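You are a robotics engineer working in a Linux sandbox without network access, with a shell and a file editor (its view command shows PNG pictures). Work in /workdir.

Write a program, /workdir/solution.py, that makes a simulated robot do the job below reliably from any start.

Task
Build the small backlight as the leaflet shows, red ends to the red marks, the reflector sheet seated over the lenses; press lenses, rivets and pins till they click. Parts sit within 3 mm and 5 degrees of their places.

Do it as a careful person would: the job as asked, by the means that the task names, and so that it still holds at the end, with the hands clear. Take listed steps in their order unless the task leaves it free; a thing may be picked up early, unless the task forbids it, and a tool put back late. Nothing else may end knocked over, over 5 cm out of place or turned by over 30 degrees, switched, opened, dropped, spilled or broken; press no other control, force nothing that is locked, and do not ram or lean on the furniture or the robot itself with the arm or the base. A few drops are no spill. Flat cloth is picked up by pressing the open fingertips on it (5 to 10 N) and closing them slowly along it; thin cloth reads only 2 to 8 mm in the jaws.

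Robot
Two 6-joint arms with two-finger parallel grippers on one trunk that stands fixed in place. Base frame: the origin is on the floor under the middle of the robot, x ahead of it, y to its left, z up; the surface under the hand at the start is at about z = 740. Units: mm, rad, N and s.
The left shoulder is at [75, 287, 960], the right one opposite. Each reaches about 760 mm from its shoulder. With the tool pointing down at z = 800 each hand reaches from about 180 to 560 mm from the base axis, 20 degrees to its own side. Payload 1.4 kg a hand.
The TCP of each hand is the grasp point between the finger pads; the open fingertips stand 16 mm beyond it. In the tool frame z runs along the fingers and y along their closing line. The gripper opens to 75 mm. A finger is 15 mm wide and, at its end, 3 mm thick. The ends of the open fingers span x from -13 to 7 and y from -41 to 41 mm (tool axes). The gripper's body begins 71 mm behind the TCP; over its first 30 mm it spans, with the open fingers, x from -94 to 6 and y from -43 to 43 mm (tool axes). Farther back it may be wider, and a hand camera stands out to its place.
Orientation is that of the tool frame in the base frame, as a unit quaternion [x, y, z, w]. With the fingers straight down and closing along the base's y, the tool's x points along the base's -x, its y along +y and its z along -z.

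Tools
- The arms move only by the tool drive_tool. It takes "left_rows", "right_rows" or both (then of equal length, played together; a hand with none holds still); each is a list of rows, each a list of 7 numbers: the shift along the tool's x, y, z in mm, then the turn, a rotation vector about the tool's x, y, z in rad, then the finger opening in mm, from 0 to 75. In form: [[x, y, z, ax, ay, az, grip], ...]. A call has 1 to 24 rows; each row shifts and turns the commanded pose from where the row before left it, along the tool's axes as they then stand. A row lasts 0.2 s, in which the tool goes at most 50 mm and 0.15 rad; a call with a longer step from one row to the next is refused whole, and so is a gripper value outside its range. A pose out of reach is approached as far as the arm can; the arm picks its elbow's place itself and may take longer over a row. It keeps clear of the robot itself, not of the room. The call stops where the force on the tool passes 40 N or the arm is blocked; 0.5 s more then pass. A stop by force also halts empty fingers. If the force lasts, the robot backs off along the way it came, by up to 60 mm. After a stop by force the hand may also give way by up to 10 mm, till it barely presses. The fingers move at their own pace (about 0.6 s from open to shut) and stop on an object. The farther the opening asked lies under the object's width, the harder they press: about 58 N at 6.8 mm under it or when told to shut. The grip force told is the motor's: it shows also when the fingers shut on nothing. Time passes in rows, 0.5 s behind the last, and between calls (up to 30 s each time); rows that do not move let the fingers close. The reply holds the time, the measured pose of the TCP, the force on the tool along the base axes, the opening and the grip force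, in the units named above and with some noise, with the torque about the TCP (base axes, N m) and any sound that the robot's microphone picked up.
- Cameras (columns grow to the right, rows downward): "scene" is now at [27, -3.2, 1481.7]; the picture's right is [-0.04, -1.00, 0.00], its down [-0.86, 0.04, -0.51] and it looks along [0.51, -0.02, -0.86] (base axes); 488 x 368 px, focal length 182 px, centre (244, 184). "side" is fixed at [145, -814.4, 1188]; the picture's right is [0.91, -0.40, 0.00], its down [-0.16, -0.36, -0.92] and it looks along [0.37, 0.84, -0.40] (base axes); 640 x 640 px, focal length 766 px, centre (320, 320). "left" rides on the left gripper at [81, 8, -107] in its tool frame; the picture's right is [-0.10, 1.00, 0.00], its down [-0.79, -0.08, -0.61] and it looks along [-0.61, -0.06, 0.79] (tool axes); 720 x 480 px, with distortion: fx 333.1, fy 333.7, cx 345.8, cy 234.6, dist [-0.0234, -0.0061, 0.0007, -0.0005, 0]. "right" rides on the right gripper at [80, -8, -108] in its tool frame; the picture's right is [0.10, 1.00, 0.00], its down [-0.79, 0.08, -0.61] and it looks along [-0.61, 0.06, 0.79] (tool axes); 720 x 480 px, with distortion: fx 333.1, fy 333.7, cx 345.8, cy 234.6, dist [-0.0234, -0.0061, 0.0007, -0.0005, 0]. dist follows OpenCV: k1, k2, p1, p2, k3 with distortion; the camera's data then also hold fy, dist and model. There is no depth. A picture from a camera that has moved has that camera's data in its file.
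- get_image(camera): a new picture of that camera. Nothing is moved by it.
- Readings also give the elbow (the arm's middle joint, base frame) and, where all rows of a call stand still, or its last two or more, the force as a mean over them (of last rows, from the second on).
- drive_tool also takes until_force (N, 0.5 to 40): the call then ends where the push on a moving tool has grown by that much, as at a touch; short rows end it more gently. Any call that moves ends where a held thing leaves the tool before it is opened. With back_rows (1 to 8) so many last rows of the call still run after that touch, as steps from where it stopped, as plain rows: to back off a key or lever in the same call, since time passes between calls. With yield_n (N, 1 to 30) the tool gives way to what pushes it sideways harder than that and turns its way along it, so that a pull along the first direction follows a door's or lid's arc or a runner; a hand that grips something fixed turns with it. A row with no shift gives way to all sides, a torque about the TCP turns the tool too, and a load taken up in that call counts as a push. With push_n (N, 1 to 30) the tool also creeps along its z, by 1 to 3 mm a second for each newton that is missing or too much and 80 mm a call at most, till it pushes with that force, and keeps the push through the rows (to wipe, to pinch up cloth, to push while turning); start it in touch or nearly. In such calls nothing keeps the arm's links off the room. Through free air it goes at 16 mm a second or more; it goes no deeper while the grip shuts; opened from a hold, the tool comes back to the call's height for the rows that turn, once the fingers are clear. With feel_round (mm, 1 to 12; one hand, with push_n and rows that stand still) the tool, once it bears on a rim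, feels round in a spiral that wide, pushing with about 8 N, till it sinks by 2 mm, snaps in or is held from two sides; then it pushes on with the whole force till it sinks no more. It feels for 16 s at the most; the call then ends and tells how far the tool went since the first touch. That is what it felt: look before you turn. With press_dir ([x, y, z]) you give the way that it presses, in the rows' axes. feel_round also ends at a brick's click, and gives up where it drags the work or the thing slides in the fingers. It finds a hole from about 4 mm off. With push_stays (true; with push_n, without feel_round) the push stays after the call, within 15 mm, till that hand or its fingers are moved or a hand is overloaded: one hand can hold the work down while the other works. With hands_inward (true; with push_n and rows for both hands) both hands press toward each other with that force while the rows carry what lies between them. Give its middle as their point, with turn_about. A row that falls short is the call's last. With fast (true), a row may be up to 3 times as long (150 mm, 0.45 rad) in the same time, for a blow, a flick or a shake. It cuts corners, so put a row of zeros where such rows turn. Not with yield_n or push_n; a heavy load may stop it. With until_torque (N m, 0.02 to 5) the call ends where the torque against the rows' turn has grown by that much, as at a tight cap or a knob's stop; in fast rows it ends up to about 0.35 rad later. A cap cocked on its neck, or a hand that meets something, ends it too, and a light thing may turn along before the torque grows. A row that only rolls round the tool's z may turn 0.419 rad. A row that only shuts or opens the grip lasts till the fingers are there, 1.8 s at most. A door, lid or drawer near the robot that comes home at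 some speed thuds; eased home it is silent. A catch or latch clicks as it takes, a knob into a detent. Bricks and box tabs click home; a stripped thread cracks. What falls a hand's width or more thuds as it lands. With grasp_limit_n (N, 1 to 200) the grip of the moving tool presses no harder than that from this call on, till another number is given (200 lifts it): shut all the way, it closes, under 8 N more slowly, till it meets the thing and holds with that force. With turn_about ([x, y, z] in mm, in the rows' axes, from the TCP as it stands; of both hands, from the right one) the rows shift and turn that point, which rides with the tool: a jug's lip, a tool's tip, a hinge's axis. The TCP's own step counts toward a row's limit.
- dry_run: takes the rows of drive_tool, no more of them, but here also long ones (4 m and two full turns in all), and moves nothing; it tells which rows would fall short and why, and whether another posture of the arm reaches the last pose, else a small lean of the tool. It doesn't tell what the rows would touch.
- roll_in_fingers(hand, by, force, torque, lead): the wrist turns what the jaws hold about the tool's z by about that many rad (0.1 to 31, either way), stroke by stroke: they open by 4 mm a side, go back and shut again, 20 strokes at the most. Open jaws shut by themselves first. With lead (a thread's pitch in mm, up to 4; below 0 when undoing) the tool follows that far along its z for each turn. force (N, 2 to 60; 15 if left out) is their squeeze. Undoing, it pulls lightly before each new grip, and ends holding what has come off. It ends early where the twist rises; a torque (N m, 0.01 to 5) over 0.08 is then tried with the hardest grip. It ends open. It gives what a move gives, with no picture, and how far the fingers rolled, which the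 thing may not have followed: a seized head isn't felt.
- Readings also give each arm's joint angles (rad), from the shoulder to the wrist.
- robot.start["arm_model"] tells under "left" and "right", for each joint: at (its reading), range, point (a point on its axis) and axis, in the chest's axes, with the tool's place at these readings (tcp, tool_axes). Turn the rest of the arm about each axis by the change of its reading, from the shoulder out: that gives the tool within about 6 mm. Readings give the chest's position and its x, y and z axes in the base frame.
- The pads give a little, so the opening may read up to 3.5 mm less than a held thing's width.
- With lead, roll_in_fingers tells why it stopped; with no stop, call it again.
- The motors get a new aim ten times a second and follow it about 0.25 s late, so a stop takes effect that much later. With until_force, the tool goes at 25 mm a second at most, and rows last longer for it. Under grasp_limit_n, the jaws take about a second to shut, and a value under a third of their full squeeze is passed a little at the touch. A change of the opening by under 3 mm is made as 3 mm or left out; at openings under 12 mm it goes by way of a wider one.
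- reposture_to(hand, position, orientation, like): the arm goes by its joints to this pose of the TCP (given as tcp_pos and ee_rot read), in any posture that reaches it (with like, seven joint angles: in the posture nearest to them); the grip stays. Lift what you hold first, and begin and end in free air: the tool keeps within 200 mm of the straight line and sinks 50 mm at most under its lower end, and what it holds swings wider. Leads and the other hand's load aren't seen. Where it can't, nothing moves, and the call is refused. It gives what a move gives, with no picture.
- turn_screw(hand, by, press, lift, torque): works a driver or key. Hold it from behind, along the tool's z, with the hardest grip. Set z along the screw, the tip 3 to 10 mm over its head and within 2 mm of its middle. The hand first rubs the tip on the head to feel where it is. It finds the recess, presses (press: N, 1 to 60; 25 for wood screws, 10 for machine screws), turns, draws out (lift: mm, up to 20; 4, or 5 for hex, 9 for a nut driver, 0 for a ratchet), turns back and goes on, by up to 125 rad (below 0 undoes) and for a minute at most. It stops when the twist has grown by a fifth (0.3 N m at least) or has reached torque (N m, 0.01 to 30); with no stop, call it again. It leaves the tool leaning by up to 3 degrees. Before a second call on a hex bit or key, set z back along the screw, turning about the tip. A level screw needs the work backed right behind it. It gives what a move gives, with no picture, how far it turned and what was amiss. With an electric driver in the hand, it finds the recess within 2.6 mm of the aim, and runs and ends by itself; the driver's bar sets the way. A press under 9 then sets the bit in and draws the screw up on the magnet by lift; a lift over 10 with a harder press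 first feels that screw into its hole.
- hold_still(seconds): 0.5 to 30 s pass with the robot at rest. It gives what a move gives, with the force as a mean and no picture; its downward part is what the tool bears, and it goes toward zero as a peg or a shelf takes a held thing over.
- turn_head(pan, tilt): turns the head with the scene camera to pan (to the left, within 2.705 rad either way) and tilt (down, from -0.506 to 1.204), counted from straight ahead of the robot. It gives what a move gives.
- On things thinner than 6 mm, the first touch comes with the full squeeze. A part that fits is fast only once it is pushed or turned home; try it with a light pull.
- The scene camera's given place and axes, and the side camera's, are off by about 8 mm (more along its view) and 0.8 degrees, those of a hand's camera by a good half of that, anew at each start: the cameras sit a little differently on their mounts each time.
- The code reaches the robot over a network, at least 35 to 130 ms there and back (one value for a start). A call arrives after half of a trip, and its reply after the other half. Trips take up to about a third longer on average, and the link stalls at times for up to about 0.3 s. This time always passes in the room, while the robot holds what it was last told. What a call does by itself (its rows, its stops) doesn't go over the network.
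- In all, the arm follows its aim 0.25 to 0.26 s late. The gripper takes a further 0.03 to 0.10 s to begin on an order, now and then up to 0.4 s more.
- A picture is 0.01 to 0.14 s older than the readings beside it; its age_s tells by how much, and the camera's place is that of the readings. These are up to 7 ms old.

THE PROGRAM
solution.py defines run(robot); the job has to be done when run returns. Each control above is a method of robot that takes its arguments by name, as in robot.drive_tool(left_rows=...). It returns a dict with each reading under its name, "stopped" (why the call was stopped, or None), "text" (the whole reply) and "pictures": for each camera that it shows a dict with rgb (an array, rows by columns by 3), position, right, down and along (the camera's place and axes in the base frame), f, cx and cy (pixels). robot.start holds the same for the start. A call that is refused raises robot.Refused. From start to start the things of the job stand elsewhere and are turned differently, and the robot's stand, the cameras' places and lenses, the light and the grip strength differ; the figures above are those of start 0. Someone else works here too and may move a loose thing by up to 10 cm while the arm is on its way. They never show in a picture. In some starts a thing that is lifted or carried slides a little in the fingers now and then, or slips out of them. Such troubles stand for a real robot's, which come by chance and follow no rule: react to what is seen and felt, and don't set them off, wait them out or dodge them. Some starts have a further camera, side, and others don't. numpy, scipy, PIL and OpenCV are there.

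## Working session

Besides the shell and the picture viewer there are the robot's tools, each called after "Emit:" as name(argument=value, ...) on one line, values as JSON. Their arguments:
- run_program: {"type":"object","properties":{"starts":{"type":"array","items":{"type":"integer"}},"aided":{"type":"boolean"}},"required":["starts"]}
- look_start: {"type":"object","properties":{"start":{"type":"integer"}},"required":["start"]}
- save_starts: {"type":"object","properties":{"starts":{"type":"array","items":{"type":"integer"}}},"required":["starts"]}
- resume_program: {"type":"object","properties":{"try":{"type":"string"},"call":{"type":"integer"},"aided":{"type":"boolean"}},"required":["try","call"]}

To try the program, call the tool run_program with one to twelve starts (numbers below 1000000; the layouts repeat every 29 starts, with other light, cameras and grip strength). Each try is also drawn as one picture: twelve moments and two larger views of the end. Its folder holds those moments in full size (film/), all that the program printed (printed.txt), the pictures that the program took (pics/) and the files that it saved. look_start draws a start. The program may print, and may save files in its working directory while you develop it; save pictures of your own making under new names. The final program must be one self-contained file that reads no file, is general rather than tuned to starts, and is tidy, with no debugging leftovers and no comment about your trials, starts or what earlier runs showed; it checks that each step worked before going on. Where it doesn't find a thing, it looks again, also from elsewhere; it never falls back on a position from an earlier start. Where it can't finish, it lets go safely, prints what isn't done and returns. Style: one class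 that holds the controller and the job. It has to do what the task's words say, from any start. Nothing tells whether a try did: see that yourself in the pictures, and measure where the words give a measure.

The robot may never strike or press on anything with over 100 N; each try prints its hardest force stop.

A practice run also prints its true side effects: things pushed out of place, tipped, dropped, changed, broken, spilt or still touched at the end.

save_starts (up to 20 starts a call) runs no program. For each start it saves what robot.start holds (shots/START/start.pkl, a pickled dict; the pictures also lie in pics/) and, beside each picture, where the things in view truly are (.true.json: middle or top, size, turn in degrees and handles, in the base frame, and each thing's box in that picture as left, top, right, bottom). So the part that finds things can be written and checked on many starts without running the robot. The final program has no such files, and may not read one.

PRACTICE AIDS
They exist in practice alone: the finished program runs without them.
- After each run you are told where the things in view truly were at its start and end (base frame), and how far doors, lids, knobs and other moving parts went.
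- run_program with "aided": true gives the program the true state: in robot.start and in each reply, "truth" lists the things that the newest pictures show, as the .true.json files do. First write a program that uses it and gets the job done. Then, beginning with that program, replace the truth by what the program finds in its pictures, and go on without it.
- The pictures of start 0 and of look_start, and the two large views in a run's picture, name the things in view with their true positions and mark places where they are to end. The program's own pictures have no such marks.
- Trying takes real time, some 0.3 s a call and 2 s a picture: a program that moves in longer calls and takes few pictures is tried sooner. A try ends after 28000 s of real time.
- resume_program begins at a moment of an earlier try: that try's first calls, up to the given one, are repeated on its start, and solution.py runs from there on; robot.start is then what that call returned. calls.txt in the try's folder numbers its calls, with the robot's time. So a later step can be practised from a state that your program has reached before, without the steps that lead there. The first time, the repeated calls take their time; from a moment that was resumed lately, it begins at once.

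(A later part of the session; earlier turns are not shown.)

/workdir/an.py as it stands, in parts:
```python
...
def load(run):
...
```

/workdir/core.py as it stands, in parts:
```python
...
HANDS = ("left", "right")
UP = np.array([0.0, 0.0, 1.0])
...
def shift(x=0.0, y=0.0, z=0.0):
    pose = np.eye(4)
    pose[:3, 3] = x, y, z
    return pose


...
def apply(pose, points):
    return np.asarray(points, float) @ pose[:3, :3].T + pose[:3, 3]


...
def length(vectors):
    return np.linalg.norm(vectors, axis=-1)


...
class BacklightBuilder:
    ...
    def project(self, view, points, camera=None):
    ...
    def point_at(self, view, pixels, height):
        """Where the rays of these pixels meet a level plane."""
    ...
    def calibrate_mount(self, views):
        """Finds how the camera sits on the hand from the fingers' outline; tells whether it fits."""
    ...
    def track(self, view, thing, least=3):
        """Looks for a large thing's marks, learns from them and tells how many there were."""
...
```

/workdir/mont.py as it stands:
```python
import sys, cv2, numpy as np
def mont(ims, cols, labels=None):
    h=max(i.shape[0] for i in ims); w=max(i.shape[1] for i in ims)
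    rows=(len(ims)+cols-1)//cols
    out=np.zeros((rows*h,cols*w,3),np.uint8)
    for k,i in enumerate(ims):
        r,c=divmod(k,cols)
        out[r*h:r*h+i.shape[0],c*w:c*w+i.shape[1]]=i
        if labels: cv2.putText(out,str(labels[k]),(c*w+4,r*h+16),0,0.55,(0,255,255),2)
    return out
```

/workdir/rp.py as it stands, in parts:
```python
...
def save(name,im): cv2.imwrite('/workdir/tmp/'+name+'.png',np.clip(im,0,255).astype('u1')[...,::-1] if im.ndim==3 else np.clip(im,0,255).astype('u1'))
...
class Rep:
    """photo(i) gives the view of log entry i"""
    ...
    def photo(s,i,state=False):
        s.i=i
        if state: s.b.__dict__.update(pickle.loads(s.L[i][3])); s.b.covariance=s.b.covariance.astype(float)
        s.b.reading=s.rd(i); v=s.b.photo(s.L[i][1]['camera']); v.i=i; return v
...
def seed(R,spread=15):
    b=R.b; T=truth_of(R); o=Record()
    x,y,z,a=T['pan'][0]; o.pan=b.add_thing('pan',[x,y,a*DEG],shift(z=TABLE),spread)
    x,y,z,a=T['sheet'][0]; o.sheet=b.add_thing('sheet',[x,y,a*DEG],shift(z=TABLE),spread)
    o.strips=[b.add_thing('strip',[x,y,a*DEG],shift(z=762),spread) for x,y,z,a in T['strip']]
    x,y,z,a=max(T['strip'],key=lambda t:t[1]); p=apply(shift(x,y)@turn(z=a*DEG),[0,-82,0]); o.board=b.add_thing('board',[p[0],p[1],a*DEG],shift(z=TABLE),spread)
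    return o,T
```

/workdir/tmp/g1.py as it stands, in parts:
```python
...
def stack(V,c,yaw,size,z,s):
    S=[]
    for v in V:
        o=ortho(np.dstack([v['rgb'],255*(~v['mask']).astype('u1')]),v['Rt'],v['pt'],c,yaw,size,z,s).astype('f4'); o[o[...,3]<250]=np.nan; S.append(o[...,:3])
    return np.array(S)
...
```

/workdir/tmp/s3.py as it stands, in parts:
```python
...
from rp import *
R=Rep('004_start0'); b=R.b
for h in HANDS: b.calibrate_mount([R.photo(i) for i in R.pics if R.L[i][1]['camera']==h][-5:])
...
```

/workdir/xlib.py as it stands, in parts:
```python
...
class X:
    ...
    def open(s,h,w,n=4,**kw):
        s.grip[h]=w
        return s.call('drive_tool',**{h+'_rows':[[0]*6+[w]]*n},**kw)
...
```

View /workdir/tmp/m.png

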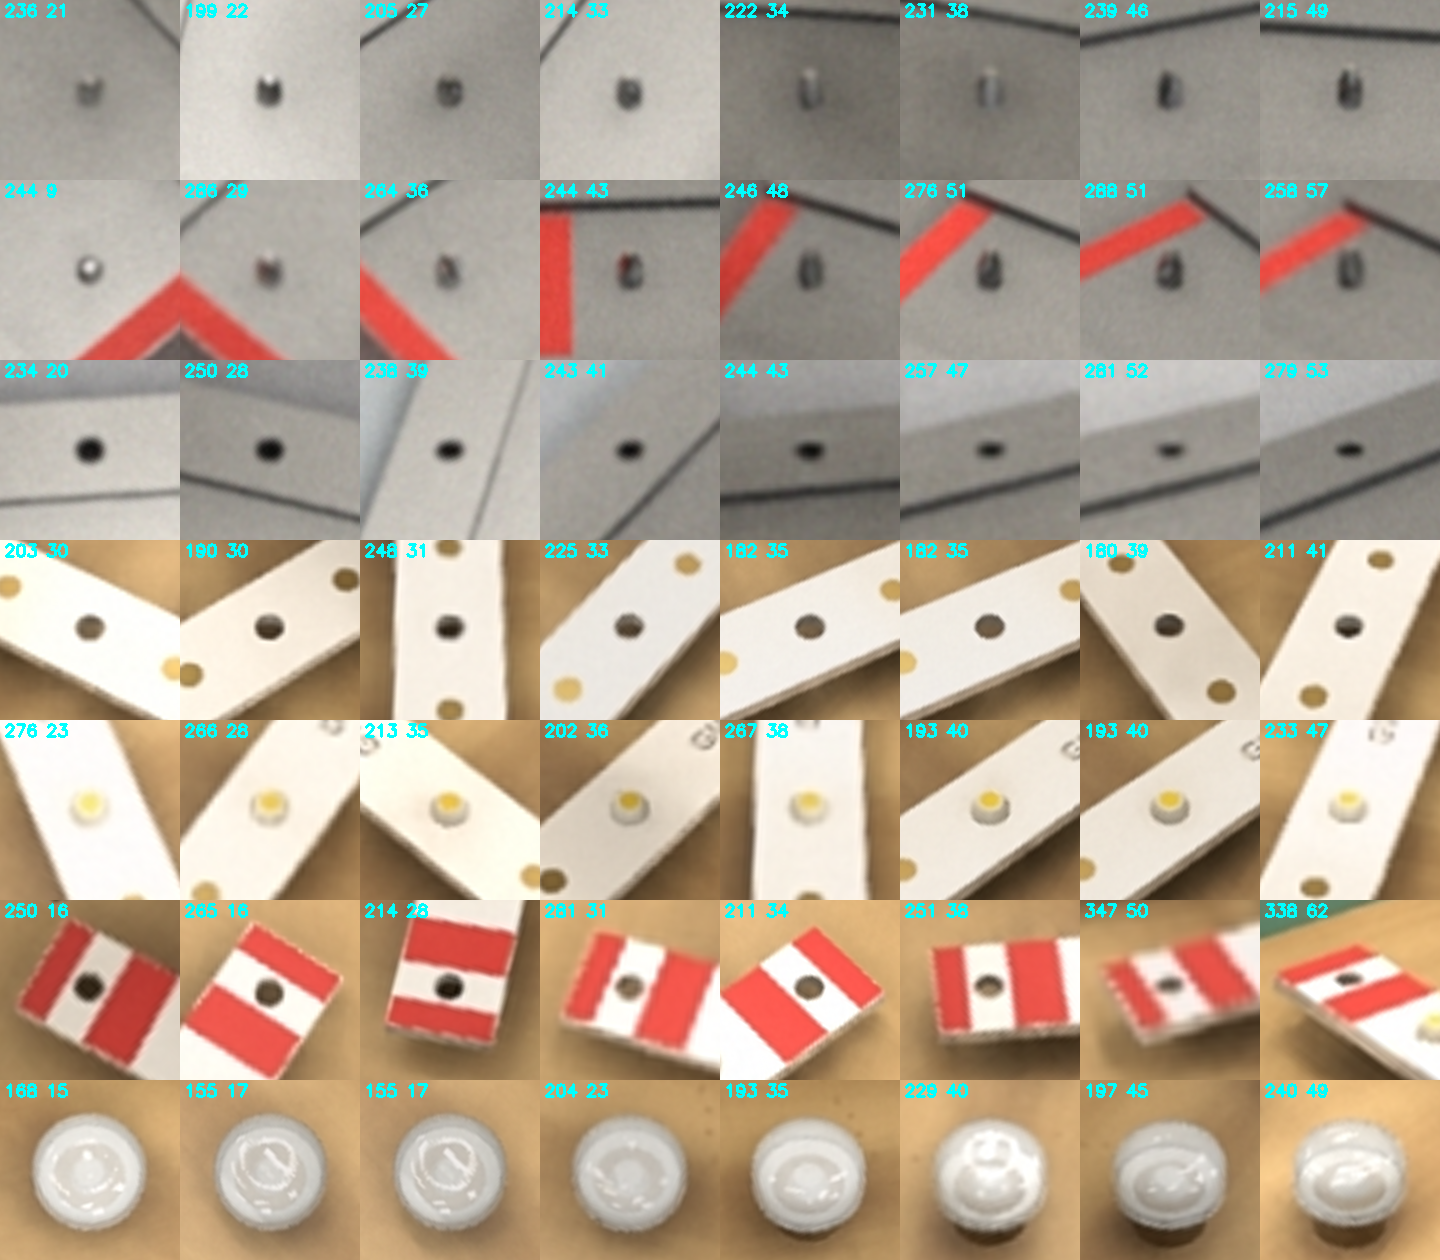

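```bash
cd /workdir
cat > tmp/s5.py <<'EOF'
import sys,time,re; sys.path.insert(0,'/workdir')
from rp import *
txt=open('tmp/layouts.txt').read().split('\n')
for k in range(29):
    blk=txt[6*k:6*k+6]; riv=eval(blk[2].split('rivet')[1]); pan=eval(blk[4].split('pan')[1])[0]; st=eval(blk[3].split('strip')[1])[0]; sh=eval(blk[5].split('sheet')[1])[0]
    print(k,pan[0][:2],pan[1],st[0][:2],sh[0][:2],sh[1],[(r[0][0],r[0][1],int(min(np.hypot(r[0][0]-60,r[0][1]-s) for s in (300,-300)))) for r in riv if min(np.hypot(r[0][0]-60,r[0][1]-s) for s in (300,-300))>665 or r[0][2]!=749])
R=Rep('005_start0'); b=R.b
print([(i,R.L[i][3]) for i in R.pics])
ims=[R.photo(i).rgb.astype('u1')[60:300,200:500] for i in R.pics]
save('m',mont(ims,5,R.pics))
EOF
python3 tmp/s5.py
```

```text
0 [487, 126] -87 [455, -123] [473, 517] 159 [(756, -175, 707)]
1 [468, 233] -89 [447, 4] [466, 597] -170 []
2 [488, 88] 77 [466, -178] [436, 425] 180 [(762, -208, 708), (625, -414, 576)]
3 [522, 128] -91 [505, -123] [504, 531] 128 [(724, 181, 674)]
4 [500, 187] -90 [514, -78] [508, 552] -4 [(767, -123, 728)]
5 [433, 212] -94 [405, -23] [446, 579] 3 []
6 [481, 178] -94 [455, -123] [517, 552] 24 [(481, -279, 421)]
7 [523, 289] -89 [505, 27] [506, 698] -67 [(762, -115, 725)]
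8 [442, 243] -87 [455, -23] [470, 602] -4 []
9 [416, 176] -82 [405, -73] [423, 571] 151 []
10 [506, 272] -91 [455, 27] [565, 639] -157 []
11 [462, 231] 6 [459, -9] [544, 622] 19 [(751, -142, 708)]
12 [492, 213] -92 [455, -23] [402, 609] -85 []
13 [442, 201] 90 [505, -123] [495, 532] -1 []
14 [473, 145] -180 [455, -173] [595, 455] 25 []
15 [484, 127] -90 [453, -112] [466, 533] 32 [(762, -329, 702)]
16 [473, 83] -89 [436, -177] [553, 408] 7 [(762, -349, 703), (607, -289, 547)]
17 [457, 170] 12 [428, -108] [470, 468] -10 []
18 [480, 147] -88 [455, -123] [465, 480] 2 [(731, -179, 681)]
19 [385, 279] 99 [410, 37] [390, 624] -1 [(729, -167, 682)]
20 [451, 104] -88 [455, -173] [536, 466] -165 []
21 [530, 282] -90 [505, 27] [480, 682] -106 [(754, -107, 720)]
22 [522, 158] -84 [505, -123] [580, 540] 20 [(715, -166, 668)]
23 [383, 290] -80 [405, 27] [419, 686] -90 []
24 [417, 236] -87 [405, -23] [445, 640] -17 []
25 [463, 146] -96 [455, -123] [455, 531] -31 [(772, -183, 721)]
26 [493, 115] 79 [454, -181] [518, 521] 12 [(752, -277, 692)]
27 [404, 116] -176 [405, -123] [432, 434] 23 []
28 [477, 230] -90 [455, -23] [488, 633] 21 [(564, -249, 506)]
[(6, 'side'), (8, 'side'), (17, 'close'), (19, 'close'), (21, 'close'), (23, 'close'), (25, 'close'), (27, 'close'), (65, 'tilt'), (71, 'tilt'), (77, 'tilt'), (83, 'tilt')]
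```

View /workdir/tmp/m.png

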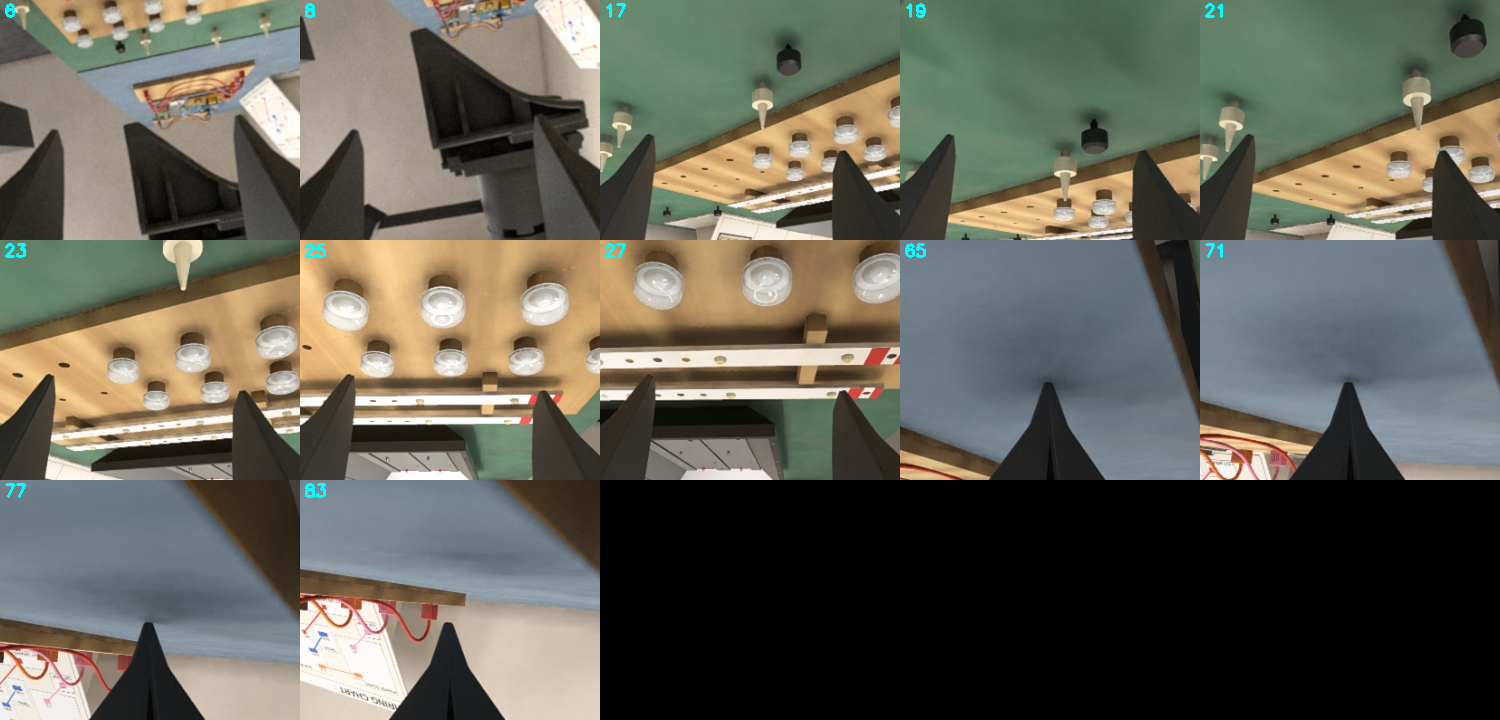

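```bash
cd /workdir && cat > tmp/s6.py <<'EOF'
import sys,time,re; sys.path.insert(0,'/workdir')
from rp import *
R0=Rep('004_start0'); b0=R0.b
for h in HANDS: b0.calibrate_mount([R0.photo(i) for i in R0.pics if R0.L[i][1]['camera']==h][-5:])
o,T=seed(R0); b0.things=[t for t in b0.things if t.kind!="strip"]
for i in R0.pics[::2]:
    v=R0.photo(i); [b0.track(v,t) for t in b0.things]
R=Rep('005_start0'); b=R.b; b.__dict__.update({k:v for k,v in b0.__dict__.items() if k!='robot'})
def side(v,p,z0,z1,half=14,s=12):
    d=p-v.camera[:3,3]; r=np.cross(d,UP); r/=length(r)
    P=p*[1,1,0]+np.arange(-half,half,1/s)[None,:,None]*r+np.arange(z1,z0,-1/s)[:,None,None]*UP
    px=b.project(v,P).astype('f4'); im=cv2.remap(v.rgb,px[...,0],px[...,1],cv2.INTER_CUBIC).clip(0,255); im=(255*(im/255)**.7).astype('u1')
    for z in range(int(z0),int(z1)):
        y=int((z1-z)*s); cv2.line(im,(0,y),(14 if z%5==0 else 6,y),(255,0,0))
        if z%5==0: cv2.putText(im,str(z),(15,y+4),0,.4,(255,0,0))
    for x in range(-half,half): cv2.line(im,((x+half)*s,0),((x+half)*s,14 if x%5==0 else 6),(255,0,0))
    print(p,'elev',np.degrees(np.arcsin(-d[2]/length(d))),length(d))
    return im
ims=[]
for i,px,z in ((19,(200+195,60+120),740),(21,(200+267,60+16),740),(21,(200+215,60+70),740),(19,(200+164,60+148),740),(27,(200+167,60+40),765)):
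    v=R.photo(i); ims.append(side(v,b.point_at(v,[px],z)[0],736,780))
save('m',mont(ims,5))
EOF
python3 tmp/s6.py
```

```text
[ 343.37 -363.08  740.  ] elev 27.08621650397852 183.5852974616517
[ 342.37 -362.75  740.  ] elev 41.63209125501065 164.48084949067143
[ 379.81 -345.12  740.  ] elev 35.14345109937018 189.83178029753975
[ 381.7  -344.54  740.  ] elev 22.5027661695394 218.41104158816003
[ 394.69 -231.37  765.  ] elev 40.84090233940404 133.4658573713808
```

View /workdir/tmp/m.png

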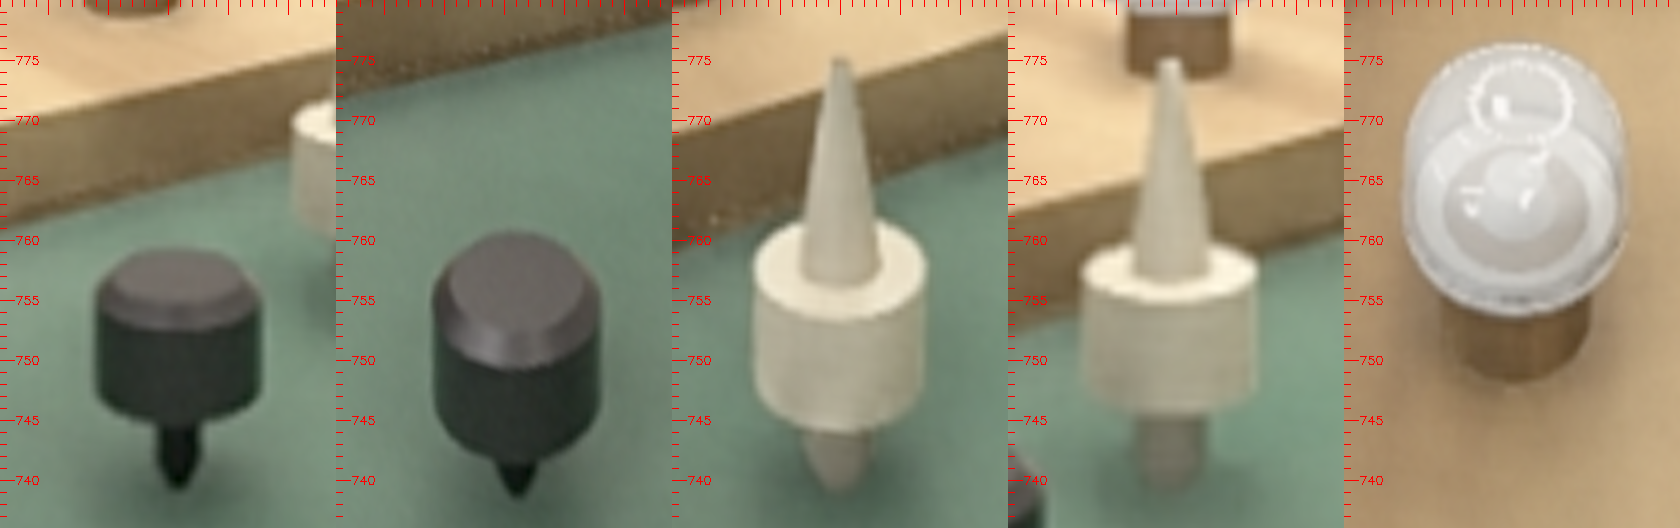

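```bash
cd /workdir && cat > tmp/s7.py <<'EOF'
import sys,time,re; sys.path.insert(0,'/workdir')
from rp import *
from scipy.spatial.transform import Rotation as Ro
ims=[]
for k in (0,1,3,5):
    S=pickle.load(open(f'shots/{k}/start.pkl','rb')); c=S['pictures']['side']
    T=shift(*S['right_tcp_pos']); T[:3,:3]=Ro.from_quat(S['right_ee_rot']).as_matrix()
    for y in (-38,-8):
        s=2; xs=np.arange(130,-110,-1/s); zs=np.arange(-170,40,1/s)
        P=apply(T,np.stack(np.broadcast_arrays(xs[None],y,zs[:,None]),-1))-c['position']
        u=(P@c['right'])/(P@c['along'])*c['f']+c['cx']; v=(P@c['down'])/(P@c['along'])*c['f']+c['cy']
        im=cv2.remap(c['rgb'],u.astype('f4'),v.astype('f4'),cv2.INTER_CUBIC); im=(255*(im/255)**.5).astype('u1')
        for x in range(-100,121,20):
            for z in range(-160,41,20): cv2.circle(im,((130-x)*s,(z+170)*s),2 if x==0 or z==0 else 1,(255,0,0),-1)
        ims.append(im)
save('m',mont(ims[:6],3))
EOF
python3 tmp/s7.py; ls runs/005_start0/film | head -20
```

```text
00_0s.png
01_16s.png
02_26s.png
03_39s.png
04_53s.png
05_65s.png
06_71s.png
07_83s.png
08_94s.png
09_110s.png
10_128s.png
11_140s.png
```

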